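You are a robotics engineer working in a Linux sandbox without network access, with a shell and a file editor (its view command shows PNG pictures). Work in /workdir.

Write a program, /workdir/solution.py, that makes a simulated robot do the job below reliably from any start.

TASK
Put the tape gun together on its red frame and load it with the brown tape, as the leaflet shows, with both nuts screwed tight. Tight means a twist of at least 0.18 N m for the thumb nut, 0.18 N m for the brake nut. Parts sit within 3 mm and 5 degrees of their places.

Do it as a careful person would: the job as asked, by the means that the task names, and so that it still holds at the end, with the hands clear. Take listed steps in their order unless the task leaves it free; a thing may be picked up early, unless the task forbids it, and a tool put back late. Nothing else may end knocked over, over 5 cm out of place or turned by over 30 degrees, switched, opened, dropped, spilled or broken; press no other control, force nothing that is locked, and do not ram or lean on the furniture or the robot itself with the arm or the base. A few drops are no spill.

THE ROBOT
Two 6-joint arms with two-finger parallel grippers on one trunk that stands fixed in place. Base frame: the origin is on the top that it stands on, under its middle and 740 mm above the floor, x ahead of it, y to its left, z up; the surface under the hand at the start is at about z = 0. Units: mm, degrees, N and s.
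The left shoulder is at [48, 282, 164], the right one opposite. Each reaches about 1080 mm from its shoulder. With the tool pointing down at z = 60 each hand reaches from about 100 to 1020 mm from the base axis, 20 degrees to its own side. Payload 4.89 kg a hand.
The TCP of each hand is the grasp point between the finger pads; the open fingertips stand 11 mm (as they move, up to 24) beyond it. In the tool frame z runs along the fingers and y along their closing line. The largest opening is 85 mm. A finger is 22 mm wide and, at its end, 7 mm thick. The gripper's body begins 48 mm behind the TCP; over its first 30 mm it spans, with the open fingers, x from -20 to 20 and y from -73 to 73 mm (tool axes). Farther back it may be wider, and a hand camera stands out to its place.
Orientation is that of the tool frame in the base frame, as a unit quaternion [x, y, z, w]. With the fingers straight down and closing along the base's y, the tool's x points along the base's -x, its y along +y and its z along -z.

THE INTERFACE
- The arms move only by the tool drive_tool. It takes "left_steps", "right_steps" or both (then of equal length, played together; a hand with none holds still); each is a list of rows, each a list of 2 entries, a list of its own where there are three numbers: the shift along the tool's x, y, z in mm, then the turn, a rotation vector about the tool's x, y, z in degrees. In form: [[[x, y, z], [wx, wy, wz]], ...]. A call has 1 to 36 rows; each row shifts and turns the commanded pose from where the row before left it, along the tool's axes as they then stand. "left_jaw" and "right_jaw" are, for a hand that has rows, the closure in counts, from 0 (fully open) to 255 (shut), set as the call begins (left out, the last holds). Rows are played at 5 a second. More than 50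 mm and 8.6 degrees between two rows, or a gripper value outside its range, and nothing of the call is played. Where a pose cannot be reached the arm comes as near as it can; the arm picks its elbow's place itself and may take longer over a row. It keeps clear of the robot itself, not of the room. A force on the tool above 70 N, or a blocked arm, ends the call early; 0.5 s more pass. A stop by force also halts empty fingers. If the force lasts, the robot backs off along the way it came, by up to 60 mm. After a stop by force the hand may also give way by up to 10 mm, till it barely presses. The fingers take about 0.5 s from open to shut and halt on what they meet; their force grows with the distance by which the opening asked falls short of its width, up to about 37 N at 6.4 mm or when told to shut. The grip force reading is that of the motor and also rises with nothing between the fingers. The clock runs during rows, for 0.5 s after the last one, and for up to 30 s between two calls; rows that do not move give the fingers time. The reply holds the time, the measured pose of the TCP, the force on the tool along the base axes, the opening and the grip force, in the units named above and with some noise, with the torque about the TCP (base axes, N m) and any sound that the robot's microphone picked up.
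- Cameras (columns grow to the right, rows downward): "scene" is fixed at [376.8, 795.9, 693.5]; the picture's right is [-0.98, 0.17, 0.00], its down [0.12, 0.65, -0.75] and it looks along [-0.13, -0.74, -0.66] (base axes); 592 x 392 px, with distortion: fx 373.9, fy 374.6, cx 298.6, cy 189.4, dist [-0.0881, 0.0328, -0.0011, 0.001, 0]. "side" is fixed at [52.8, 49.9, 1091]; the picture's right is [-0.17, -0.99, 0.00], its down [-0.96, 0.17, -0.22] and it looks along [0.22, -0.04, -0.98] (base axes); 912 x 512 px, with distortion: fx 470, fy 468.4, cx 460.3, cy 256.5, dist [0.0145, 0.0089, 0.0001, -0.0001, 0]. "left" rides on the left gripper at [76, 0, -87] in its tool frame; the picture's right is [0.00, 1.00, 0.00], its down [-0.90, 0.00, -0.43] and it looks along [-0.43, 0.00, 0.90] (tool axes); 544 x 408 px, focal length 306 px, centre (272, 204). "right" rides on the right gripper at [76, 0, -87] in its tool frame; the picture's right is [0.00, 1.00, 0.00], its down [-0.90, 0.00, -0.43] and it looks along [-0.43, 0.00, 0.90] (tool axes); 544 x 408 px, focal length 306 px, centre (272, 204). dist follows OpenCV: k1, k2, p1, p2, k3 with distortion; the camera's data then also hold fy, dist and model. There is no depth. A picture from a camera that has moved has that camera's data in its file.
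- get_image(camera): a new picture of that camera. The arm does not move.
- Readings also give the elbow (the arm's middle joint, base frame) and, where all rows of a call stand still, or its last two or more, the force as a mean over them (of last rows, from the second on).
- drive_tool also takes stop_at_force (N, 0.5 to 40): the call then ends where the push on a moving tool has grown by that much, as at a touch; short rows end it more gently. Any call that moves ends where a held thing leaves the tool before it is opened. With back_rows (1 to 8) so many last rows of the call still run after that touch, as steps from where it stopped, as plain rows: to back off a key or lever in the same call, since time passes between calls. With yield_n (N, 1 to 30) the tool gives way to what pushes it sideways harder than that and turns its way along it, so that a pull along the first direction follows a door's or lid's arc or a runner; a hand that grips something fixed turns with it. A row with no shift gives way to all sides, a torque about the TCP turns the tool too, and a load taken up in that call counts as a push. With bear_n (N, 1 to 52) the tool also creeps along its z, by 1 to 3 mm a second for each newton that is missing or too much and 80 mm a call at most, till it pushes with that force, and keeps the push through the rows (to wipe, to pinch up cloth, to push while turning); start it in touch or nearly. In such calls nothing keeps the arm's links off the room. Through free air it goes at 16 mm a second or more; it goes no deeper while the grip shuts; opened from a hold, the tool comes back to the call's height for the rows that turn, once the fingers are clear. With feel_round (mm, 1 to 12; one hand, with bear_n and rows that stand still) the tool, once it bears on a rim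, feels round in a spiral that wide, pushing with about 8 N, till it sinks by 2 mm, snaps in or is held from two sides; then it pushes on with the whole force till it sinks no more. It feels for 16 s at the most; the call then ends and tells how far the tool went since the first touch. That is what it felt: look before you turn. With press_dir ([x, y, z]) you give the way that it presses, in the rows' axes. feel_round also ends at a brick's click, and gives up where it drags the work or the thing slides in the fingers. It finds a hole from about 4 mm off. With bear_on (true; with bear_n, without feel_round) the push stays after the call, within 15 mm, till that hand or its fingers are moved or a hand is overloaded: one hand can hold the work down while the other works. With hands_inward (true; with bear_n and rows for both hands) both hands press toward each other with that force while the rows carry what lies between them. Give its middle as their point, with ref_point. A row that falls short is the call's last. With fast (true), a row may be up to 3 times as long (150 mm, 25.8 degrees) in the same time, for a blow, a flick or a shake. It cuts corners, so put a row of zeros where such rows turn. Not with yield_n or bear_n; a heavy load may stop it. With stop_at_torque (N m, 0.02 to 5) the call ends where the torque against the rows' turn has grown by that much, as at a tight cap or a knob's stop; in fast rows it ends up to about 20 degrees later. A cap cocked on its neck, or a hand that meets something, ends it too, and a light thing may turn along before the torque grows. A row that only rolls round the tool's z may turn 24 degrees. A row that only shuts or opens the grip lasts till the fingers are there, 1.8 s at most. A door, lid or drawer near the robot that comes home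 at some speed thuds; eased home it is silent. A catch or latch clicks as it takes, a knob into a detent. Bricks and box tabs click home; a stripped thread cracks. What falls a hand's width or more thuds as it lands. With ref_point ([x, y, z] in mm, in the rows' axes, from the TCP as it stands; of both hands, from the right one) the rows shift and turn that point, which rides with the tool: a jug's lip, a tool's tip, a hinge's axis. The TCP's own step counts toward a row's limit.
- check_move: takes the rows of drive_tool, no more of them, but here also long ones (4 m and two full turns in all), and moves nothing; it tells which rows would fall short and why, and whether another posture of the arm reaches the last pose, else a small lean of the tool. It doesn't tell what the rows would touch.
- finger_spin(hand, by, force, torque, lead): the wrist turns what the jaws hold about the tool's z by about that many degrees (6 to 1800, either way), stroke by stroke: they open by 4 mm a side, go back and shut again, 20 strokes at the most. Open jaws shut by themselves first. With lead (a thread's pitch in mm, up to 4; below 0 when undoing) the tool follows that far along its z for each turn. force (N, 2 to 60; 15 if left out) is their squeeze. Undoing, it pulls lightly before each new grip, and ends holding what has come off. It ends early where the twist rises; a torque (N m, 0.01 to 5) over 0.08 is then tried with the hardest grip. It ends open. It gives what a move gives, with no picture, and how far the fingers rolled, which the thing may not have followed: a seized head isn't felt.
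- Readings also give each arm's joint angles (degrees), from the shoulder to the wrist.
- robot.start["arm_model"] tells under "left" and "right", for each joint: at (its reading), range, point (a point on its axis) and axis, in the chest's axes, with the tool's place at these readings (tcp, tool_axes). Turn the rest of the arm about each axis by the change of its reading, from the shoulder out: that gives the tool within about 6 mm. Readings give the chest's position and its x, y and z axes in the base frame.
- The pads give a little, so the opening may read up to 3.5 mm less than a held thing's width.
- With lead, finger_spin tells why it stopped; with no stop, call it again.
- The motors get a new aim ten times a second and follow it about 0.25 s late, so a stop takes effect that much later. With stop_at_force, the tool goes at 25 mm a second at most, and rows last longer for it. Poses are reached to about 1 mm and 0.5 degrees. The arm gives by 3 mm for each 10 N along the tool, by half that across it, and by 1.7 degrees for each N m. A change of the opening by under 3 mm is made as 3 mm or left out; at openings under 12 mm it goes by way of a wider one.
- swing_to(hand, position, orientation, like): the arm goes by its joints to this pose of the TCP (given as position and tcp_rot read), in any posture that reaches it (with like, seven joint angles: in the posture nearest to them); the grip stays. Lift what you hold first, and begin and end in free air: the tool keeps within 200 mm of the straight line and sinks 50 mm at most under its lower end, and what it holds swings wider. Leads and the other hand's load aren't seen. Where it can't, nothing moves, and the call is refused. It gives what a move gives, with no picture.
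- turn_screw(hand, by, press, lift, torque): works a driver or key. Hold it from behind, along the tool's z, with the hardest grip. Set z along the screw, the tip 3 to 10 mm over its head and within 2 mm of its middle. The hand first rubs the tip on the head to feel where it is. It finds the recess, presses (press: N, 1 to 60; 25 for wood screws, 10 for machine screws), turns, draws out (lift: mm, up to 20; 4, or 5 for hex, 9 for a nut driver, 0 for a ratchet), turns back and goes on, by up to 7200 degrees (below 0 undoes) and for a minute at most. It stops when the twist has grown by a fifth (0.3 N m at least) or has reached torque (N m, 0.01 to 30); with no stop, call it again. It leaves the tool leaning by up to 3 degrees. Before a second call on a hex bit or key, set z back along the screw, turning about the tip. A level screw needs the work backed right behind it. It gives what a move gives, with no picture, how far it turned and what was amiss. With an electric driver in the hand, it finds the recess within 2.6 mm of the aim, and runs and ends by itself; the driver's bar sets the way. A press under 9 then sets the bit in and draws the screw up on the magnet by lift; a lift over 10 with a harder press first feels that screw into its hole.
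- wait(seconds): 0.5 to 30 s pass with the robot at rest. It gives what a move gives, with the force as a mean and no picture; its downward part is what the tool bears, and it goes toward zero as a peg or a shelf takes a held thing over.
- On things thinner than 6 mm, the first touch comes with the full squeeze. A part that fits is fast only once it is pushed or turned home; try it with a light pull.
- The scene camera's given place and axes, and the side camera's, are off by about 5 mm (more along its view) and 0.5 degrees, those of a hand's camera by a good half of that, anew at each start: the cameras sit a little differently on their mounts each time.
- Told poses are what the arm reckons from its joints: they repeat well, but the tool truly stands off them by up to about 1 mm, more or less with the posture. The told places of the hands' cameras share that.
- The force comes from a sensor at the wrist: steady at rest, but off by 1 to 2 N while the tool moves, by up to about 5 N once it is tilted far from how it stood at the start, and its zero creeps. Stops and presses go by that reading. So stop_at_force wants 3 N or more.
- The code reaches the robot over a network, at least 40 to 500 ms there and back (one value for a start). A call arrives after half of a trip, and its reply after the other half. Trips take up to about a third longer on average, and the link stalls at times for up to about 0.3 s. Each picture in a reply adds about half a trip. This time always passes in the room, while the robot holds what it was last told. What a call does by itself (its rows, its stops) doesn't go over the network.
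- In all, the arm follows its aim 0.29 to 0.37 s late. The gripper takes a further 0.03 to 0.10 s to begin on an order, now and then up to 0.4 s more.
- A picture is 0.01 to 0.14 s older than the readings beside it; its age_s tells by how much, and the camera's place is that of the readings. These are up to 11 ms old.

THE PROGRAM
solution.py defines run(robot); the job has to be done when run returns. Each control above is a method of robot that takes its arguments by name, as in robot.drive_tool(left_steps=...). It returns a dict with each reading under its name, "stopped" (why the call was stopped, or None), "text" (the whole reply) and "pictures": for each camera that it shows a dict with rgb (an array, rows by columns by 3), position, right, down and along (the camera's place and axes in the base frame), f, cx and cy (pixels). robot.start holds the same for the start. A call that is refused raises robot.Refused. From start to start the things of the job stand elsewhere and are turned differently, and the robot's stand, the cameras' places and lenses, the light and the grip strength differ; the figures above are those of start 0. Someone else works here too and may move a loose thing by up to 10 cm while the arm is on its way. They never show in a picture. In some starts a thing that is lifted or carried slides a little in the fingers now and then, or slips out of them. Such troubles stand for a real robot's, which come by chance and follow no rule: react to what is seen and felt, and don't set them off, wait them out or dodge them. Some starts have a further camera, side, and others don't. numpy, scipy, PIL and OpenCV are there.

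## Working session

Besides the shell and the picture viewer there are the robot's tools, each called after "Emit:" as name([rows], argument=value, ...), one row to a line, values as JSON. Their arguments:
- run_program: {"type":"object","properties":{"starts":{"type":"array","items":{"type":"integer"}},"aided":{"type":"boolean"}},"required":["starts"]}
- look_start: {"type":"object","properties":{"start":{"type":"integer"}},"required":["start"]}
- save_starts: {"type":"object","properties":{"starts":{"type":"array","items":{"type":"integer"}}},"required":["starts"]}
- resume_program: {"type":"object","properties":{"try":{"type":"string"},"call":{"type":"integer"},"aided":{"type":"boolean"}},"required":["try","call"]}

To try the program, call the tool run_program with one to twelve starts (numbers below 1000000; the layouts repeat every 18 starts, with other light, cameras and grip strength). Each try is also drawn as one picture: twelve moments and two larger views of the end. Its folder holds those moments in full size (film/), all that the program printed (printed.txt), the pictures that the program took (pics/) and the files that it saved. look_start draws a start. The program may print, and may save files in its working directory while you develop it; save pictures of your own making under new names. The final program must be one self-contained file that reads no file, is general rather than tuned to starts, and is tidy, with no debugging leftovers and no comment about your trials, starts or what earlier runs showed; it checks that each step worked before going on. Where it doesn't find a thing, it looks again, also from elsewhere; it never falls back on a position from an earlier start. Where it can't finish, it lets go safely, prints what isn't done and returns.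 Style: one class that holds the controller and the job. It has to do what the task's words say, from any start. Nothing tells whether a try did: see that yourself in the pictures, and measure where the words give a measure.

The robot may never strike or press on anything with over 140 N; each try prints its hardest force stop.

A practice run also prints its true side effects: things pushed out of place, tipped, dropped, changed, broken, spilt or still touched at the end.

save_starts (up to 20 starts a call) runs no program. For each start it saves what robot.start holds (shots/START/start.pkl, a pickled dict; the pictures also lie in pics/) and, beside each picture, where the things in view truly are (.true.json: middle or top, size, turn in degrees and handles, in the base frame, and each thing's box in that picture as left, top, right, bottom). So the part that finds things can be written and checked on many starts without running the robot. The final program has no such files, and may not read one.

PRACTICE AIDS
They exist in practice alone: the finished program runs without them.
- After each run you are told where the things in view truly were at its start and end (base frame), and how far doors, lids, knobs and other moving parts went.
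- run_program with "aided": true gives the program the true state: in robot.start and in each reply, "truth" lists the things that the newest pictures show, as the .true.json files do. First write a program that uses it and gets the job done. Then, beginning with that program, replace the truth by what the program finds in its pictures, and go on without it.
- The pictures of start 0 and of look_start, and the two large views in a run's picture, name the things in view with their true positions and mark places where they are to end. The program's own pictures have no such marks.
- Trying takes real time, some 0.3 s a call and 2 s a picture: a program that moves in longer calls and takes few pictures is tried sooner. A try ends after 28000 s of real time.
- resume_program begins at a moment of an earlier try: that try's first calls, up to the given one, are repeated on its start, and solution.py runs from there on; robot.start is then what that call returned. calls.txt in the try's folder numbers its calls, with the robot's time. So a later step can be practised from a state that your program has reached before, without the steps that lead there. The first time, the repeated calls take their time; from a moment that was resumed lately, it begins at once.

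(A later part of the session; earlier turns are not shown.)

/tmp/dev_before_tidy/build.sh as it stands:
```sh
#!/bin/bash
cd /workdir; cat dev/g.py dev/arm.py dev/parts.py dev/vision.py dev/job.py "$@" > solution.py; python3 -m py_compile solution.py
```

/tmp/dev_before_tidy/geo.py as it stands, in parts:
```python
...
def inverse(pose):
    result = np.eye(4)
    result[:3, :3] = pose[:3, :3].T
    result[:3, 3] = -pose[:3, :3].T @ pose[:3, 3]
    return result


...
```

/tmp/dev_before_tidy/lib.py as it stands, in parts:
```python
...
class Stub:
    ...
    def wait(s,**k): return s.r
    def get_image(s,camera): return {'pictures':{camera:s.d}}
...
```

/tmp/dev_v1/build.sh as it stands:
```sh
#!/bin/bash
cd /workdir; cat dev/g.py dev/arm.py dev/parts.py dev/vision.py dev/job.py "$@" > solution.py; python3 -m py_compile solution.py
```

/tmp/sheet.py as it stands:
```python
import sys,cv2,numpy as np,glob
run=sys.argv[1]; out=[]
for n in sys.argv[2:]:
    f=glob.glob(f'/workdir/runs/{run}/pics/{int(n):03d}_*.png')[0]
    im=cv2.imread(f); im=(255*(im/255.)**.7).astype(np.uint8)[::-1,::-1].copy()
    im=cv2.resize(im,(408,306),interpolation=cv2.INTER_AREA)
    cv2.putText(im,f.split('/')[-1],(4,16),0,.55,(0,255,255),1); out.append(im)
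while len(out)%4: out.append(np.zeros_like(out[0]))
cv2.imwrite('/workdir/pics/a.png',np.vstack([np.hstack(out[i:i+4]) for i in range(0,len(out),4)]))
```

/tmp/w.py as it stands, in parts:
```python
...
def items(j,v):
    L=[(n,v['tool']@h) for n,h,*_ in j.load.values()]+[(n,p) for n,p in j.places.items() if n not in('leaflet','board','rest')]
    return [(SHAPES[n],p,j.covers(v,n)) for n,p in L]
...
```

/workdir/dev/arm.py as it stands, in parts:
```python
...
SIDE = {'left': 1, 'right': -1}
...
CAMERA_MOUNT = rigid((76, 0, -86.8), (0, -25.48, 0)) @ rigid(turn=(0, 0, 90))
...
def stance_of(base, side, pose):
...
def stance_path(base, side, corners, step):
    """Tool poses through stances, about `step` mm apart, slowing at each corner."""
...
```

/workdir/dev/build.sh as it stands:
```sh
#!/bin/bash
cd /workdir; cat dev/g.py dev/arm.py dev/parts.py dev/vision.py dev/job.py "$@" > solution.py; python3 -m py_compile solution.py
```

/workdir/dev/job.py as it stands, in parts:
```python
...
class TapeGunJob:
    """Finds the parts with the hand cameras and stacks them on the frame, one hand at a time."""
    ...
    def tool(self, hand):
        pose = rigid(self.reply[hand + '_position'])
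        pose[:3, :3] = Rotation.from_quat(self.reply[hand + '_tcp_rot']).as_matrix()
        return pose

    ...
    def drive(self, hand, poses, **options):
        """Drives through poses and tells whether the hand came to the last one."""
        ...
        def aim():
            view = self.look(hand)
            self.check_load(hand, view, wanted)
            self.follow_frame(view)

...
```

```bash
cd /workdir; L=$(ls runs/037_start1101/pics | grep png | cut -d_ -f1 | sort -n | awk '$1>100 && $1<215' | head -16 | tr '\n' ' '); echo $L; python3 /tmp/sheet.py 037_start1101 $L
```

```text
105 110 118 127 132 143 151 155 160 164 169 173 180 191 206 214
```

Emit:
run_program(starts=[1106,1107,1108,1109,1110,1111])

```text
start 1106: the program ran to its end; ended at 1097 s after 427 calls; force stops 0; side effects: none; picture: runs/038_start1106/film.png
truly, at the start (base frame, mm): wiper flap middle [326.0, 127.0, 26.0], turned -175.0 degrees; pressure roller middle [86.0, 27.0, 26.0], turned -78.0 degrees; pistol grip middle [395.0, 328.0, 22.0], turned 37.0 degrees; cheek bar middle [460.0, 131.0, 14.0], turned -66.0 degrees; tape hub middle [234.0, -272.0, 26.0], turned 24.0 degrees; parcel tape middle [460.0, -459.0, 24.0], turned -66.0 degrees; brake disc middle [191.0, -62.0, 5.0], turned -73.0 degrees; thumb nut middle [319.0, 48.0, 8.0], turned -173.0 degrees; brake nut middle [331.0, -307.0, 8.0], turned 124.0 degrees; rib rest middle [460.0, 131.0, 6.0], turned 24.0 degrees; leaflet middle [630.0, -63.0, 133.0], turned -90.0 degrees; tape gun frame middle [431.0, -98.0, 52.0], turned -90.0 degrees
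truly, at the end (base frame, mm): wiper flap middle [408.0, -35.0, 42.0], turned -89.0 degrees; pressure roller middle [387.0, -69.0, 42.0], turned 162.0 degrees; pistol grip middle [334.0, -128.0, 46.0], turned -90.0 degrees; cheek bar middle [388.0, -85.0, 70.0], turned -90.0 degrees; tape hub middle [458.0, -143.0, 42.0], turned 1.0 degrees; parcel tape middle [458.0, -142.0, 43.0], turned 23.0 degrees; brake disc middle [458.0, -142.0, 73.0], turned -58.0 degrees; thumb nut middle [388.0, -109.0, 80.0], turned 161.0 degrees; brake nut middle [458.0, -143.0, 86.0], turned 109.0 degrees
Fitting the cheek bar: a part slipped out of the fingers.

start 1107: the program ran to its end; ended at 1012 s after 402 calls; force stops 0; side effects: none; picture: runs/038_start1107/film.png
truly, at the start (base frame, mm): wiper flap middle [258.0, 84.0, 26.0], turned 98.0 degrees; pressure roller middle [333.0, 317.0, 26.0], turned 97.0 degrees; pistol grip middle [107.0, 182.0, 22.0], turned -173.0 degrees; cheek bar middle [349.0, 142.0, 14.0], turned -96.0 degrees; tape hub middle [207.0, -233.0, 26.0], turned -110.0 degrees; parcel tape middle [294.0, -409.0, 24.0], turned 146.0 degrees; brake disc middle [308.0, -212.0, 5.0], turned -108.0 degrees; thumb nut middle [259.0, 224.0, 8.0], turned 88.0 degrees; brake nut middle [377.0, -218.0, 8.0], turned -137.0 degrees; leaflet middle [531.0, 11.0, 133.0], turned -88.0 degrees; tape gun frame middle [331.0, -48.0, 52.0], turned -90.0 degrees; rib rest middle [349.0, 142.0, 6.0], turned -6.0 degrees
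truly, at the end (base frame, mm): wiper flap middle [309.0, 15.0, 42.0], turned -90.0 degrees; pressure roller middle [287.0, -19.0, 42.0], turned 112.0 degrees; pistol grip middle [233.0, -77.0, 46.0], turned -90.0 degrees; cheek bar middle [288.0, -35.0, 70.0], turned -90.0 degrees; tape hub middle [357.0, -94.0, 42.0], turned -90.0 degrees; parcel tape middle [357.0, -93.0, 43.0], turned 147.0 degrees; brake disc middle [357.0, -94.0, 73.0], turned -93.0 degrees; thumb nut middle [287.0, -58.0, 80.0], turned 41.0 degrees; brake nut middle [357.0, -94.0, 86.0], turned 167.0 degrees

start 1108: the program ran to its end; ended at 1024 s after 400 calls; force stops 0; side effects: none; picture: runs/038_start1108/film.png
truly, at the start (base frame, mm): wiper flap middle [269.0, 28.0, 26.0], turned 47.0 degrees; pressure roller middle [286.0, 116.0, 26.0], turned 1.0 degrees; pistol grip middle [269.0, 259.0, 22.0], turned 7.0 degrees; cheek bar middle [453.0, 154.0, 14.0], turned -79.0 degrees; tape hub middle [584.0, -280.0, 26.0], turned 87.0 degrees; parcel tape middle [351.0, -420.0, 24.0], turned -53.0 degrees; brake disc middle [308.0, -176.0, 5.0], turned 148.0 degrees; thumb nut middle [244.0, -66.0, 8.0], turned -34.0 degrees; brake nut middle [227.0, -417.0, 8.0], turned -3.0 degrees; leaflet middle [632.0, 2.0, 133.0], turned -90.0 degrees; rib rest middle [453.0, 154.0, 6.0], turned 11.0 degrees; tape gun frame middle [431.0, -48.0, 52.0], turned -90.0 degrees
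truly, at the end (base frame, mm): wiper flap middle [409.0, 15.0, 42.0], turned -90.0 degrees; pressure roller middle [388.0, -19.0, 42.0], turned -33.0 degrees; pistol grip middle [334.0, -79.0, 46.0], turned -90.0 degrees; cheek bar middle [388.0, -35.0, 70.0], turned -90.0 degrees; tape hub middle [458.0, -93.0, 42.0], turned 91.0 degrees; parcel tape middle [459.0, -92.0, 43.0], turned -98.0 degrees; brake disc middle [457.0, -93.0, 73.0], turned 165.0 degrees; thumb nut middle [387.0, -58.0, 80.0], turned -134.0 degrees; brake nut middle [458.0, -93.0, 86.0], turned 2.0 degrees

start 1109: the program ran to its end; ended at 1093 s after 399 calls; force stops 0; side effects: none; picture: runs/038_start1109/film.png
truly, at the start (base frame, mm): wiper flap middle [276.0, 212.0, 26.0], turned 127.0 degrees; pressure roller middle [67.0, 274.0, 26.0], turned 115.0 degrees; pistol grip middle [328.0, 341.0, 22.0], turned -69.0 degrees; cheek bar middle [367.0, 141.0, 14.0], turned -62.0 degrees; tape hub middle [135.0, -52.0, 26.0], turned -163.0 degrees; parcel tape middle [437.0, -380.0, 24.0], turned 119.0 degrees; brake disc middle [208.0, -286.0, 5.0], turned 131.0 degrees; thumb nut middle [273.0, -167.0, 8.0], turned 120.0 degrees; brake nut middle [337.0, -241.0, 8.0], turned -98.0 degrees; leaflet middle [582.0, 2.0, 133.0], turned -90.0 degrees; rib rest middle [367.0, 141.0, 6.0], turned 28.0 degrees; tape gun frame middle [381.0, -48.0, 52.0], turned -90.0 degrees
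truly, at the end (base frame, mm): wiper flap middle [359.0, 15.0, 42.0], turned -90.0 degrees; pressure roller middle [337.0, -19.0, 42.0], turned 137.0 degrees; pistol grip middle [283.0, -78.0, 46.0], turned -90.0 degrees; cheek bar middle [338.0, -35.0, 70.0], turned -90.0 degrees; tape hub middle [407.0, -93.0, 42.0], turned 90.0 degrees; parcel tape middle [406.0, -94.0, 43.0], turned 164.0 degrees; brake disc middle [407.0, -94.0, 73.0], turned 159.0 degrees; thumb nut middle [337.0, -59.0, 80.0], turned 21.0 degrees; brake nut middle [407.0, -94.0, 86.0], turned -161.0 degrees

start 1110: the program ran to its end; ended at 1125 s after 435 calls; force stops 0; side effects: none; picture: runs/038_start1110/film.png
truly, at the start (base frame, mm): wiper flap middle [348.0, 240.0, 26.0], turned -148.0 degrees; pressure roller middle [279.0, 134.0, 26.0], turned -72.0 degrees; pistol grip middle [473.0, 416.0, 22.0], turned -13.0 degrees; cheek bar middle [467.0, 257.0, 14.0], turned -99.0 degrees; tape hub middle [208.0, -148.0, 26.0], turned 58.0 degrees; parcel tape middle [514.0, -288.0, 24.0], turned -78.0 degrees; brake disc middle [508.0, -145.0, 5.0], turned 68.0 degrees; thumb nut middle [263.0, -49.0, 8.0], turned 79.0 degrees; brake nut middle [212.0, -359.0, 8.0], turned -95.0 degrees; leaflet middle [640.0, 114.0, 133.0], turned -89.0 degrees; rib rest middle [467.0, 257.0, 6.0], turned -9.0 degrees
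truly, at the end (base frame, mm): wiper flap middle [408.0, 65.0, 42.0], turned -89.0 degrees; pressure roller middle [387.0, 31.0, 42.0], turned -58.0 degrees; pistol grip middle [334.0, -30.0, 46.0], turned -89.0 degrees; cheek bar middle [388.0, 15.0, 70.0], turned -89.0 degrees; tape hub middle [459.0, -43.0, 42.0], turned 91.0 degrees; parcel tape middle [459.0, -42.0, 43.0], turned -77.0 degrees; brake disc middle [458.0, -42.0, 73.0], turned 26.0 degrees; thumb nut middle [388.0, -9.0, 80.0], turned 12.0 degrees; brake nut middle [459.0, -43.0, 86.0], turned -28.0 degrees
Fitting the brake nut: the fingers did not close on the brake nut as they should.

start 1111: the program ran to its end; ended at 1051 s after 419 calls; force stops 0; side effects: none; picture: runs/038_start1111/film.png
truly, at the start (base frame, mm): wiper flap middle [125.0, 110.0, 26.0], turned -47.0 degrees; pressure roller middle [330.0, 221.0, 26.0], turned -24.0 degrees; pistol grip middle [234.0, 351.0, 22.0], turned -139.0 degrees; cheek bar middle [287.0, 126.0, 14.0], turned -117.0 degrees; tape hub middle [226.0, -76.0, 26.0], turned -99.0 degrees; parcel tape middle [205.0, -229.0, 24.0], turned -15.0 degrees; brake disc middle [303.0, -255.0, 5.0], turned 98.0 degrees; thumb nut middle [217.0, 7.0, 8.0], turned 159.0 degrees; brake nut middle [529.0, -283.0, 8.0], turned -105.0 degrees; leaflet middle [583.0, 81.0, 133.0], turned -91.0 degrees; tape gun frame middle [381.0, -48.0, 52.0], turned -90.0 degrees; rib rest middle [287.0, 126.0, 6.0], turned -27.0 degrees
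truly, at the end (base frame, mm): wiper flap middle [361.0, 16.0, 42.0], turned -92.0 degrees; pressure roller middle [339.0, -17.0, 42.0], turned -13.0 degrees; pistol grip middle [283.0, -76.0, 46.0], turned -91.0 degrees; cheek bar middle [338.0, -34.0, 70.0], turned -91.0 degrees; tape hub middle [406.0, -93.0, 42.0], turned -92.0 degrees; parcel tape middle [407.0, -93.0, 43.0], turned -15.0 degrees; brake disc middle [406.0, -94.0, 73.0], turned 113.0 degrees; thumb nut middle [337.0, -57.0, 80.0], turned 80.0 degrees; brake nut middle [407.0, -94.0, 86.0], turned -138.0 degrees
```

View /workdir/pics/a.png

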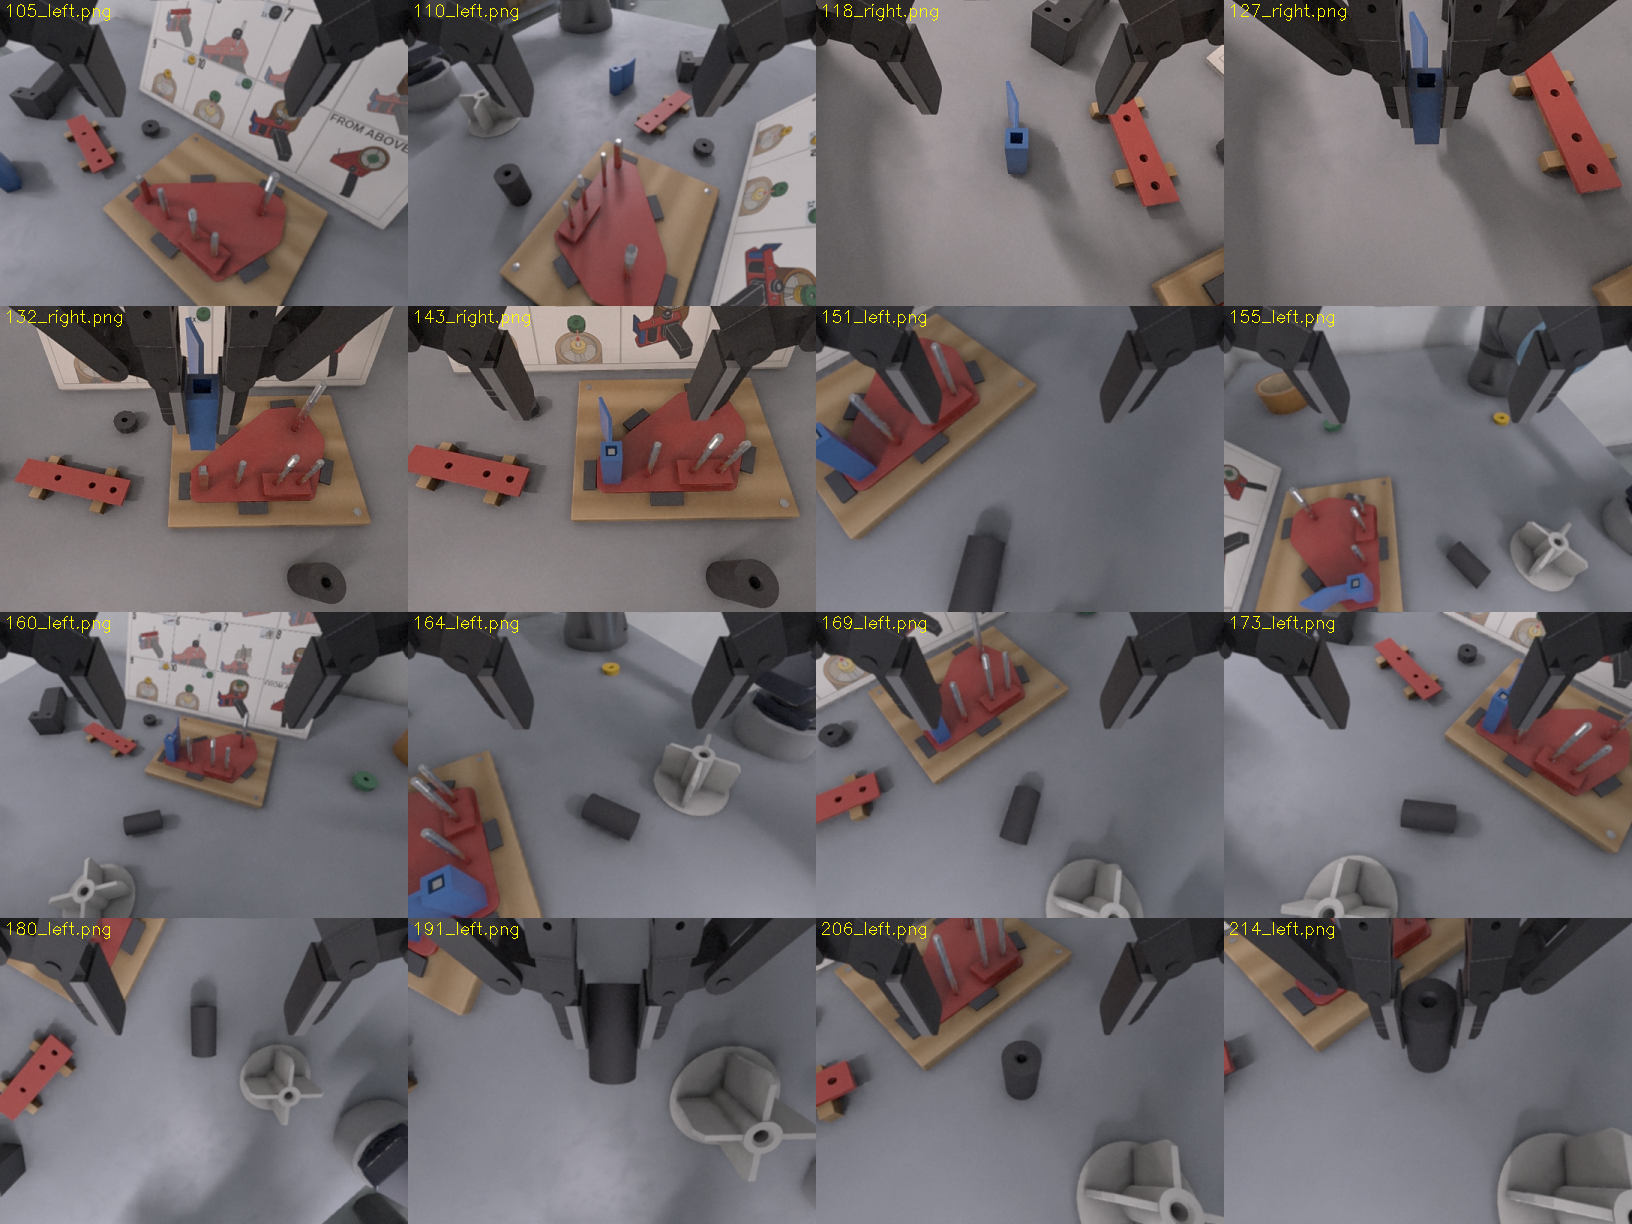

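Emit:
run_program(starts=[1112,1113,1114,1115,1116,1117])

```text
start 1112: the program ran to its end; ended at 986 s after 390 calls; force stops 0; side effects: none; picture: runs/039_start1112/film.png
truly, at the start (base frame, mm): wiper flap middle [128.0, 30.0, 26.0], turned 83.0 degrees; pressure roller middle [250.0, 87.0, 26.0], turned 100.0 degrees; pistol grip middle [304.0, 384.0, 22.0], turned 80.0 degrees; cheek bar middle [428.0, 210.0, 14.0], turned -70.0 degrees; tape hub middle [283.0, -232.0, 26.0], turned 1.0 degrees; parcel tape middle [398.0, -407.0, 24.0], turned -41.0 degrees; brake disc middle [203.0, -372.0, 5.0], turned 18.0 degrees; thumb nut middle [189.0, -42.0, 8.0], turned 115.0 degrees; brake nut middle [584.0, -242.0, 8.0], turned 56.0 degrees; leaflet middle [634.0, 41.0, 133.0], turned -87.0 degrees; tape gun frame middle [431.0, 2.0, 52.0], turned -90.0 degrees; rib rest middle [428.0, 210.0, 6.0], turned 20.0 degrees
truly, at the end (base frame, mm): wiper flap middle [408.0, 66.0, 42.0], turned -89.0 degrees; pressure roller middle [387.0, 31.0, 42.0], turned 124.0 degrees; pistol grip middle [334.0, -29.0, 46.0], turned -89.0 degrees; cheek bar middle [388.0, 16.0, 70.0], turned -89.0 degrees; tape hub middle [458.0, -42.0, 42.0], turned 0.0 degrees; parcel tape middle [457.0, -42.0, 43.0], turned -85.0 degrees; brake disc middle [458.0, -42.0, 73.0], turned 92.0 degrees; thumb nut middle [388.0, -8.0, 80.0], turned 46.0 degrees; brake nut middle [458.0, -42.0, 86.0], turned 78.0 degrees

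start 1113: the program ran to its end; ended at 1105 s after 400 calls; force stops 0; side effects: none; picture: runs/039_start1113/film.png
truly, at the start (base frame, mm): wiper flap middle [133.0, 22.0, 26.0], turned -23.0 degrees; pressure roller middle [277.0, 260.0, 26.0], turned -149.0 degrees; pistol grip middle [478.0, 392.0, 22.0], turned 74.0 degrees; cheek bar middle [421.0, 159.0, 14.0], turned -67.0 degrees; tape hub middle [299.0, -296.0, 26.0], turned 129.0 degrees; parcel tape middle [498.0, -349.0, 24.0], turned -35.0 degrees; brake disc middle [412.0, -458.0, 5.0], turned -48.0 degrees; thumb nut middle [129.0, 153.0, 8.0], turned -103.0 degrees; brake nut middle [439.0, -216.0, 8.0], turned 126.0 degrees; leaflet middle [637.0, -6.0, 133.0], turned -91.0 degrees; rib rest middle [421.0, 159.0, 6.0], turned 23.0 degrees; tape gun frame middle [431.0, -48.0, 52.0], turned -90.0 degrees
truly, at the end (base frame, mm): wiper flap middle [409.0, 15.0, 42.0], turned -90.0 degrees; pressure roller middle [387.0, -19.0, 42.0], turned -131.0 degrees; pistol grip middle [334.0, -78.0, 46.0], turned -90.0 degrees; cheek bar middle [388.0, -35.0, 70.0], turned -90.0 degrees; tape hub middle [458.0, -93.0, 42.0], turned -179.0 degrees; parcel tape middle [458.0, -93.0, 43.0], turned 10.0 degrees; brake disc middle [458.0, -93.0, 73.0], turned 15.0 degrees; thumb nut middle [387.0, -59.0, 80.0], turned 145.0 degrees; brake nut middle [458.0, -93.0, 86.0], turned 94.0 degrees

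start 1114: the program ran to its end; ended at 1043 s after 400 calls; force stops 0; side effects: none; picture: runs/039_start1114/film.png
truly, at the start (base frame, mm): wiper flap middle [376.0, 32.0, 26.0], turned -84.0 degrees; pressure roller middle [376.0, 248.0, 26.0], turned 118.0 degrees; pistol grip middle [151.0, 265.0, 22.0], turned -145.0 degrees; cheek bar middle [311.0, 125.0, 14.0], turned -85.0 degrees; tape hub middle [110.0, -250.0, 26.0], turned -98.0 degrees; parcel tape middle [392.0, -381.0, 24.0], turned 143.0 degrees; brake disc middle [197.0, -67.0, 5.0], turned -99.0 degrees; thumb nut middle [160.0, 27.0, 8.0], turned -173.0 degrees; brake nut middle [116.0, -117.0, 8.0], turned -158.0 degrees; leaflet middle [525.0, -71.0, 133.0], turned -90.0 degrees; rib rest middle [311.0, 125.0, 6.0], turned 5.0 degrees; tape gun frame middle [331.0, -98.0, 52.0], turned -90.0 degrees
truly, at the end (base frame, mm): wiper flap middle [309.0, -35.0, 42.0], turned -90.0 degrees; pressure roller middle [287.0, -69.0, 42.0], turned 59.0 degrees; pistol grip middle [234.0, -129.0, 46.0], turned -90.0 degrees; cheek bar middle [288.0, -86.0, 70.0], turned -90.0 degrees; tape hub middle [358.0, -144.0, 42.0], turned 0.0 degrees; parcel tape middle [357.0, -144.0, 43.0], turned -168.0 degrees; brake disc middle [357.0, -144.0, 73.0], turned -88.0 degrees; thumb nut middle [287.0, -109.0, 80.0], turned 114.0 degrees; brake nut middle [358.0, -144.0, 86.0], turned 113.0 degrees; leaflet middle [525.0, -71.0, 133.0], turned -90.0 degrees

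start 1115: the program ran to its end; ended at 1029 s after 411 calls; force stops 0; side effects: none; picture: runs/039_start1115/film.png
truly, at the start (base frame, mm): wiper flap middle [289.0, 71.0, 26.0], turned -16.0 degrees; pressure roller middle [218.0, -51.0, 26.0], turned 134.0 degrees; pistol grip middle [204.0, 230.0, 22.0], turned -7.0 degrees; cheek bar middle [429.0, 156.0, 14.0], turned -90.0 degrees; tape hub middle [448.0, -533.0, 26.0], turned -163.0 degrees; parcel tape middle [503.0, -326.0, 24.0], turned -33.0 degrees; brake disc middle [288.0, -131.0, 5.0], turned -2.0 degrees; thumb nut middle [494.0, 145.0, 8.0], turned -25.0 degrees; brake nut middle [236.0, -298.0, 8.0], turned 63.0 degrees; leaflet middle [638.0, -29.0, 133.0], turned -91.0 degrees; rib rest middle [429.0, 156.0, 6.0], turned 0.0 degrees; tape gun frame middle [431.0, -98.0, 52.0], turned -90.0 degrees
truly, at the end (base frame, mm): wiper flap middle [408.0, -33.0, 42.0], turned -90.0 degrees; pressure roller middle [387.0, -67.0, 42.0], turned 120.0 degrees; pistol grip middle [334.0, -128.0, 46.0], turned -89.0 degrees; cheek bar middle [388.0, -84.0, 70.0], turned -89.0 degrees; tape hub middle [459.0, -141.0, 42.0], turned -89.0 degrees; parcel tape middle [458.0, -141.0, 43.0], turned 13.0 degrees; brake disc middle [459.0, -140.0, 73.0], turned 29.0 degrees; thumb nut middle [388.0, -107.0, 80.0], turned -94.0 degrees; brake nut middle [458.0, -141.0, 86.0], turned 52.0 degrees

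start 1116: the program ran to its end; ended at 1048 s after 391 calls; force stops 0; side effects: none; picture: runs/039_start1116/film.png
truly, at the start (base frame, mm): wiper flap middle [187.0, 236.0, 26.0], turned -56.0 degrees; pressure roller middle [285.0, 187.0, 26.0], turned 101.0 degrees; pistol grip middle [438.0, 417.0, 22.0], turned -104.0 degrees; cheek bar middle [416.0, 241.0, 14.0], turned -71.0 degrees; tape hub middle [207.0, 96.0, 26.0], turned -15.0 degrees; parcel tape middle [340.0, -230.0, 24.0], turned 1.0 degrees; brake disc middle [228.0, -349.0, 5.0], turned -93.0 degrees; thumb nut middle [225.0, -199.0, 8.0], turned -59.0 degrees; brake nut middle [323.0, -376.0, 8.0], turned 48.0 degrees; leaflet middle [578.0, 8.0, 133.0], turned -89.0 degrees; rib rest middle [416.0, 241.0, 6.0], turned 19.0 degrees; tape gun frame middle [381.0, 2.0, 52.0], turned -90.0 degrees
truly, at the end (base frame, mm): wiper flap middle [361.0, 67.0, 42.0], turned -91.0 degrees; pressure roller middle [339.0, 33.0, 42.0], turned 121.0 degrees; pistol grip middle [284.0, -26.0, 46.0], turned -91.0 degrees; cheek bar middle [339.0, 16.0, 70.0], turned -91.0 degrees; tape hub middle [408.0, -44.0, 42.0], turned -1.0 degrees; parcel tape middle [407.0, -44.0, 43.0], turned 1.0 degrees; brake disc middle [407.0, -43.0, 73.0], turned -78.0 degrees; thumb nut middle [338.0, -8.0, 80.0], turned -77.0 degrees; brake nut middle [408.0, -44.0, 86.0], turned -23.0 degrees; rib rest middle [417.0, 241.0, 6.0], turned 19.0 degrees

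start 1117: the program ran to its end; ended at 1075 s after 418 calls; force stops 0; side effects: none; picture: runs/039_start1117/film.png
truly, at the start (base frame, mm): wiper flap middle [115.0, -16.0, 26.0], turned -61.0 degrees; pressure roller middle [280.0, 169.0, 26.0], turned 158.0 degrees; pistol grip middle [371.0, 304.0, 22.0], turned -145.0 degrees; cheek bar middle [360.0, 126.0, 14.0], turned -98.0 degrees; tape hub middle [199.0, -130.0, 26.0], turned 107.0 degrees; parcel tape middle [495.0, -507.0, 24.0], turned 41.0 degrees; brake disc middle [68.0, -177.0, 5.0], turned 121.0 degrees; thumb nut middle [299.0, 79.0, 8.0], turned 174.0 degrees; brake nut middle [368.0, -323.0, 8.0], turned 45.0 degrees; leaflet middle [630.0, -58.0, 133.0], turned -88.0 degrees; tape gun frame middle [431.0, -98.0, 52.0], turned -90.0 degrees; rib rest middle [360.0, 126.0, 6.0], turned -8.0 degrees
truly, at the end (base frame, mm): wiper flap middle [409.0, -34.0, 42.0], turned -89.0 degrees; pressure roller middle [387.0, -68.0, 42.0], turned 111.0 degrees; pistol grip middle [333.0, -128.0, 46.0], turned -90.0 degrees; cheek bar middle [388.0, -85.0, 70.0], turned -90.0 degrees; tape hub middle [457.0, -143.0, 42.0], turned 90.0 degrees; parcel tape middle [457.0, -142.0, 43.0], turned 43.0 degrees; brake disc middle [457.0, -143.0, 73.0], turned 150.0 degrees; thumb nut middle [387.0, -108.0, 80.0], turned 96.0 degrees; brake nut middle [457.0, -143.0, 86.0], turned 34.0 degrees
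```

```bash
cd /workdir; grep -n get_image runs/037_start1101/calls.txt | sed -n 18,26p | tr '\n' '|'; echo; sed -n 108,126p runs/037_start1101/calls.txt; ls runs/037_start1101/film; cat runs/037_start1101/pics/143_right.json; echo; cat runs/037_start1101/pics/151_left.json
```

```text
90:90 145.9 s get_image|96:96 176.3 s get_image|104:104 191.3 s get_image|108:108 200.2 s get_image|118:118 219.9 s get_image|124:124 234.4 s get_image|128:128 240.6 s get_image|132:132 248.7 s get_image|136:136 258.6 s get_image|
108 200.2 s get_image
109 202.2 s drive_tool
110 203.8 s drive_tool
111 208.9 s drive_tool
112 210.1 s drive_tool
113 212.3 s drive_tool
114 214.2 s drive_tool
115 216.1 s drive_tool
116 218.5 s drive_tool
117 219.7 s wait
118 219.9 s get_image
119 221.4 s check_move
120 226.6 s drive_tool
121 226.8 s check_move
122 232.8 s drive_tool
123 234.0 s wait
124 234.4 s get_image
125 235.1 s check_move
126 239.2 s drive_tool
00_0s.png
01_35s.png
02_81s.png
03_114s.png
04_175s.png
05_247s.png
06_350s.png
07_481s.png
08_734s.png
09_860s.png
10_1047s.png
11_1189s.png
{"position": [311.2, 15.4, 216.1], "right": [0.0154, 0.9999, 0.0054], "down": [0.9028, -0.0163, 0.4296], "along": [0.4296, -0.0017, -0.903], "f": 306.5, "cx": 272.0, "cy": 204.0, "age_s": 0.053}
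{"position": [244.3, -22.0, 187.8], "right": [0.7212, 0.6927, 0.0016], "down": [0.6261, -0.6529, 0.4263], "along": [0.2964, -0.3064, -0.9046], "f": 306.5, "cx": 272.0, "cy": 204.0, "age_s": 0.026}
```

```bash
cd /workdir; cmp solution.py dev/final_v2.py && cat > solution.py <<'E'
def run(robot):
    r = robot.get_image(camera='scene')
    print('t', r['time'], 'L', r['left_position'], r['left_joint angles'], 'R', r['right_position'], r['right_joint angles'])
    print([t for t in r['truth'] if 'roller' in t['name']])
E
```

```text
(no output)
```

Emit:
resume_program(try="037_start1101", call=120, aided=true)

```text
start 1101: the program crashed; ended at 227 s after 1 calls; force stops 0; side effects: none; picture: runs/040_start1101/film.png
truly, at the start (base frame, mm): wiper flap middle [302.0, 194.0, 26.0], turned -23.0 degrees; pressure roller middle [299.0, -77.0, 26.0], turned -105.0 degrees; pistol grip middle [431.0, 321.0, 22.0], turned 115.0 degrees; cheek bar middle [397.0, 157.0, 14.0], turned -104.0 degrees; tape hub middle [158.0, 7.0, 26.0], turned 124.0 degrees; parcel tape middle [566.0, -418.0, 24.0], turned 156.0 degrees; brake disc middle [108.0, -266.0, 5.0], turned -142.0 degrees; thumb nut middle [476.0, 111.0, 8.0], turned 54.0 degrees; brake nut middle [455.0, -306.0, 8.0], turned 123.0 degrees; leaflet middle [632.0, 2.0, 133.0], turned -90.0 degrees; rib rest middle [397.0, 157.0, 6.0], turned -14.0 degrees; tape gun frame middle [431.0, -48.0, 52.0], turned -90.0 degrees
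truly, at the end (base frame, mm): wiper flap middle [410.0, 16.0, 42.0], turned -90.0 degrees; pressure roller middle [299.0, -77.0, 26.0], turned -105.0 degrees; pistol grip middle [431.0, 321.0, 22.0], turned 115.0 degrees; cheek bar middle [397.0, 157.0, 14.0], turned -104.0 degrees; tape hub middle [158.0, 7.0, 26.0], turned 124.0 degrees; parcel tape middle [566.0, -418.0, 24.0], turned 156.0 degrees; brake disc middle [108.0, -266.0, 5.0], turned -142.0 degrees; thumb nut middle [476.0, 111.0, 8.0], turned 54.0 degrees; brake nut middle [455.0, -306.0, 8.0], turned 123.0 degrees
Traceback (most recent call last):
  File "solution.py", line 3, in run
    print('t', r['time'], 'L', r['left_position'], r['left_joint angles'], 'R', r['right_position'], r['right_joint angles'])
               ~^^^^^^^^
KeyError: 'time'
```

Emit:
resume_program(try="037_start1101", call=122, aided=true)

```text
start 1101: the program crashed; ended at 233 s after 1 calls; force stops 0; side effects: none; picture: runs/041_start1101/film.png
truly, at the start (base frame, mm): wiper flap middle [302.0, 194.0, 26.0], turned -23.0 degrees; pressure roller middle [299.0, -77.0, 26.0], turned -105.0 degrees; pistol grip middle [431.0, 321.0, 22.0], turned 115.0 degrees; cheek bar middle [397.0, 157.0, 14.0], turned -104.0 degrees; tape hub middle [158.0, 7.0, 26.0], turned 124.0 degrees; parcel tape middle [566.0, -418.0, 24.0], turned 156.0 degrees; brake disc middle [108.0, -266.0, 5.0], turned -142.0 degrees; thumb nut middle [476.0, 111.0, 8.0], turned 54.0 degrees; brake nut middle [455.0, -306.0, 8.0], turned 123.0 degrees; leaflet middle [632.0, 2.0, 133.0], turned -90.0 degrees; rib rest middle [397.0, 157.0, 6.0], turned -14.0 degrees; tape gun frame middle [431.0, -48.0, 52.0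], turned -90.0 degrees
truly, at the end (base frame, mm): wiper flap middle [410.0, 16.0, 42.0], turned -90.0 degrees; pressure roller middle [262.0, 4.0, 14.0], turned -147.0 degrees; pistol grip middle [431.0, 321.0, 22.0], turned 115.0 degrees; cheek bar middle [397.0, 157.0, 14.0], turned -104.0 degrees; tape hub middle [158.0, 7.0, 26.0], turned 124.0 degrees; parcel tape middle [566.0, -418.0, 24.0], turned 156.0 degrees; brake disc middle [108.0, -266.0, 5.0], turned -142.0 degrees; thumb nut middle [476.0, 111.0, 8.0], turned 54.0 degrees; brake nut middle [455.0, -306.0, 8.0], turned 123.0 degrees; tape gun frame middle [431.0, -49.0, 52.0], turned -90.0 degrees; rib rest middle [397.0, 157.0, 6.0], turned -14.0 degrees; leaflet middle [632.0, 2.0, 133.0], turned -90.0 degrees
Traceback (most recent call last):
  File "solution.py", line 3, in run
    print('t', r['time'], 'L', r['left_position'], r['left_joint angles'], 'R', r['right_position'], r['right_joint angles'])
               ~^^^^^^^^
KeyError: 'time'
```

```bash
cd /workdir; cat > /tmp/probe.py <<'E'

def run(robot):
    start = dict(robot.wait(seconds=0.5)); start['arm_model'] = {h: {'point': [[60, 420 * s, 0]]} for h, s in SIDE.items()}
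    robot.start = start
    J = TapeGunJob(robot)
    C = np.eye(4); U, _, V = np.linalg.svd(np.array([[0.7212, 0.6927, 0.0016], [0.6261, -0.6529, 0.4263], [0.2964, -0.3064, -0.9046]]).T)
    C[:3, :3] = U @ V; C[:3, 3] = (244.3, -22.0, 187.8)
    goal = C @ inverse(CAMERA_MOUNT); b = J.base['left']
    poses = stance_path(b, 1, [stance_of(b, 1, J.aim['left']), stance_of(b, 1, goal)], 40)
    print('from', J.tool('left')[:3, 3], 'right', J.tool('right')[:3, 3], len(poses), 'lowest TCP', poses[:, 2, 3].min())
    for chunk in np.array_split(poses, 8):
        J.drive('left', list(chunk))
        t = [t for t in robot.get_image(camera='scene')['truth'] if 'roller' in t['name']]
        print('TCP', J.reply['left_position'], 'force', J.reply['left_force'], 'roller', t and t[0]['centre'])
E
dev/build.sh /tmp/probe.py
```

```text
(no output)
```

Emit:
resume_program(try="037_start1101", call=120, aided=true)

```text
start 1101: the program ran to its end; ended at 244 s after 17 calls; force stops 0; side effects: none; picture: runs/042_start1101/film.png
truly, at the start (base frame, mm): wiper flap middle [302.0, 194.0, 26.0], turned -23.0 degrees; pressure roller middle [299.0, -77.0, 26.0], turned -105.0 degrees; pistol grip middle [431.0, 321.0, 22.0], turned 115.0 degrees; cheek bar middle [397.0, 157.0, 14.0], turned -104.0 degrees; tape hub middle [158.0, 7.0, 26.0], turned 124.0 degrees; parcel tape middle [566.0, -418.0, 24.0], turned 156.0 degrees; brake disc middle [108.0, -266.0, 5.0], turned -142.0 degrees; thumb nut middle [476.0, 111.0, 8.0], turned 54.0 degrees; brake nut middle [455.0, -306.0, 8.0], turned 123.0 degrees; leaflet middle [632.0, 2.0, 133.0], turned -90.0 degrees; rib rest middle [397.0, 157.0, 6.0], turned -14.0 degrees; tape gun frame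 middle [431.0, -48.0, 52.0], turned -90.0 degrees
truly, at the end (base frame, mm): wiper flap middle [410.0, 16.0, 42.0], turned -90.0 degrees; pressure roller middle [262.0, 4.0, 14.0], turned -147.0 degrees; pistol grip middle [431.0, 321.0, 22.0], turned 115.0 degrees; cheek bar middle [397.0, 157.0, 14.0], turned -104.0 degrees; tape hub middle [158.0, 7.0, 26.0], turned 124.0 degrees; parcel tape middle [566.0, -418.0, 24.0], turned 156.0 degrees; brake disc middle [108.0, -266.0, 5.0], turned -142.0 degrees; thumb nut middle [476.0, 111.0, 8.0], turned 54.0 degrees; brake nut middle [455.0, -306.0, 8.0], turned 123.0 degrees; tape gun frame middle [431.0, -49.0, 52.0], turned -90.0 degrees; rib rest middle [397.0, 157.0, 6.0], turned -14.0 degrees; leaflet middle [632.0, 2.0, 133.0], turned -90.0 degrees
from [392.6 192.3 619.5] right [ 390.4 -285.7  450.2] 25 lowest TCP 100.67286918815284
TCP [392.2, 175.6, 584.4] force [0.2, 0.1, 0.2] roller [299.0, -77.0, 26.0]
TCP [390.5, 143.6, 520.3] force [-0.2, 0.6, 0.4] roller [299.0, -77.0, 26.0]
TCP [383.5, 101.1, 436.8] force [0.6, -0.2, -0.9] roller [299.0, -77.0, 26.0]
TCP [369.2, 52.3, 344.2] force [0.6, 0.7, 0.3] roller [299.0, -77.0, 26.0]
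TCP [348.5, 4.4, 253.4] force [0.4, 0.0, -0.4] roller [299.0, -77.0, 26.0]
TCP [324.2, -37.0, 176.1] force [0.6, -0.1, 0.1] roller [299.0, -77.0, 26.0]
TCP [305.2, -65.6, 120.8] force [0.3, 0.4, 0.7] roller [299.0, -77.0, 26.0]
TCP [297.5, -76.6, 100.5] force [0.6, -0.4, 0.1] roller [262.0, 4.0, 14.0]
```

```bash
cd /workdir; dev/build.sh; cmp solution.py dev/final_v2.py && cmp solution.py runs/039_start1117/solution.py && cmp solution.py runs/037_start1100/solution.py && echo "final file = the one that was tried"; grep -c "truth\|open(\|pickle" solution.py; cat runs/03[789]_*/printed.txt | sed 's/Fitting the [a-z ]*: //' | sort | uniq -c; grep -l slipped runs/03[789]_*/printed.txt | wc -l; L=$(ls runs/038_start1110/pics | grep png | cut -d_ -f1 | sort -n | tail -12 | head -8 | tr '\n' ' '); python3 /tmp/sheet.py 038_start1110 $L; python3 - <<'E'
import cv2,numpy as np,glob
out=[]
for r in sorted(glob.glob('/workdir/runs/03[789]_*')):
    im=cv2.imread(r+'/film.png')[400:600,960:1280].copy()
    cv2.putText(im,r.split('_')[-1],(200,18),0,.5,(0,255,255),1); out.append(im)
cv2.imwrite('/workdir/pics/ends.png',np.vstack([np.hstack(out[i:i+6]) for i in range(0,18,6)]))
E
```

```text
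final file = the one that was tried
0
      6 a part slipped out of the fingers.
      1 the fingers did not close on the brake nut as they should.
      1 the pressure roller is not where it was.
      1 the tape hub has slid too far in the fingers.
5
```

View /workdir/pics/a.png

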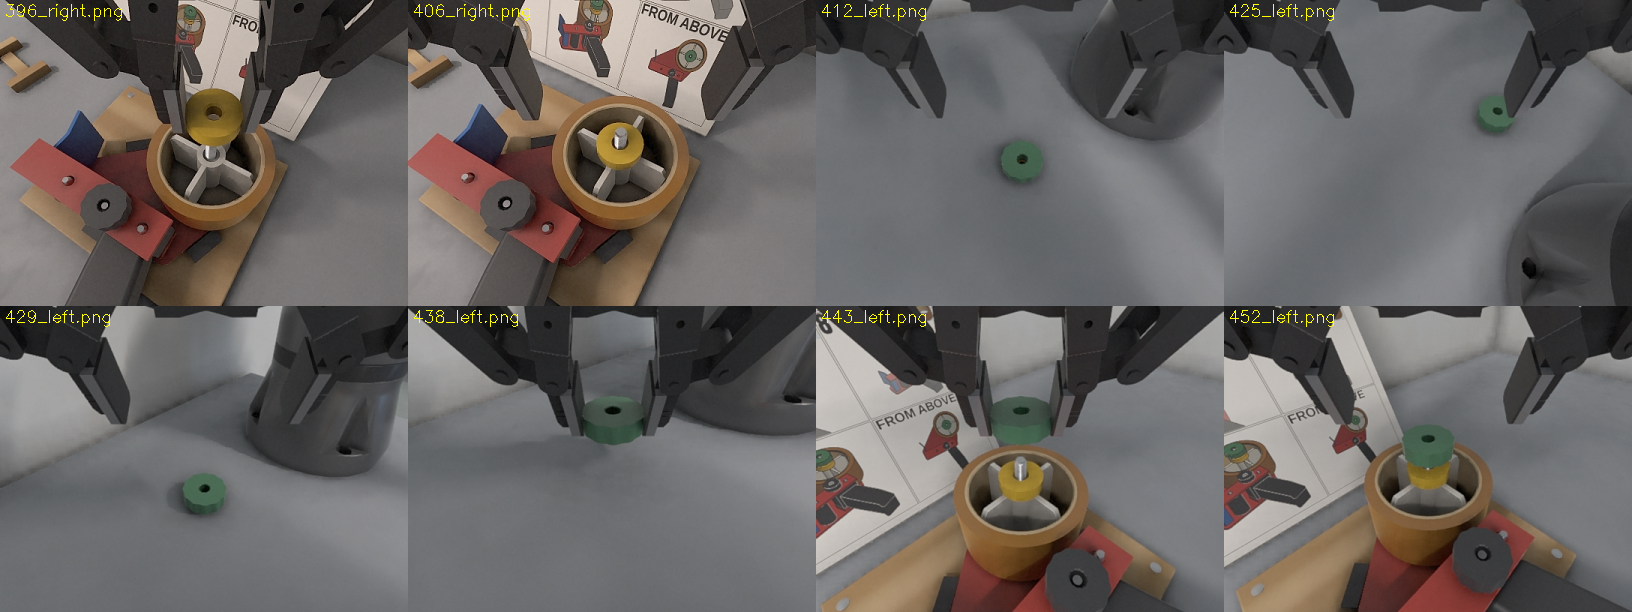

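View /workdir/pics/ends.png

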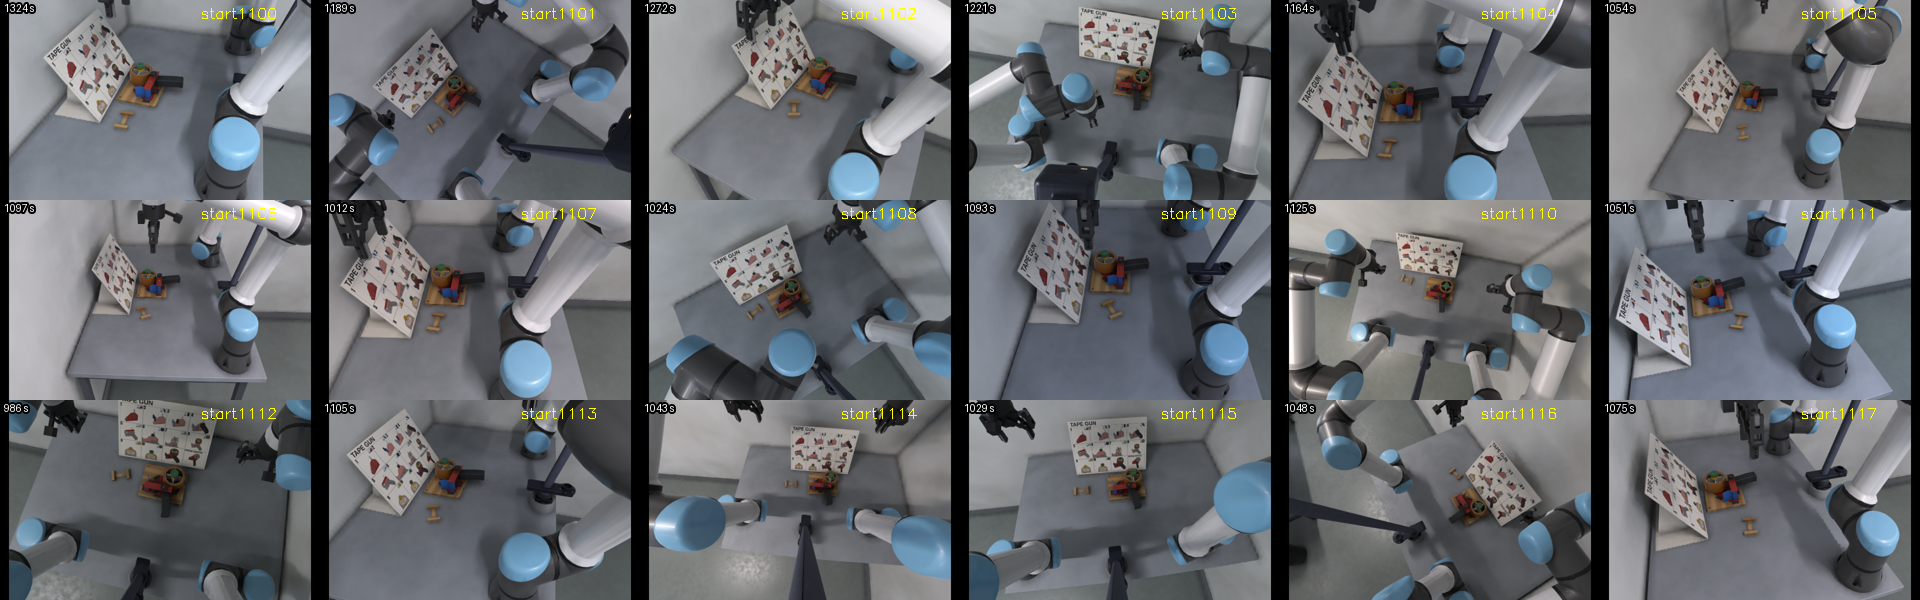

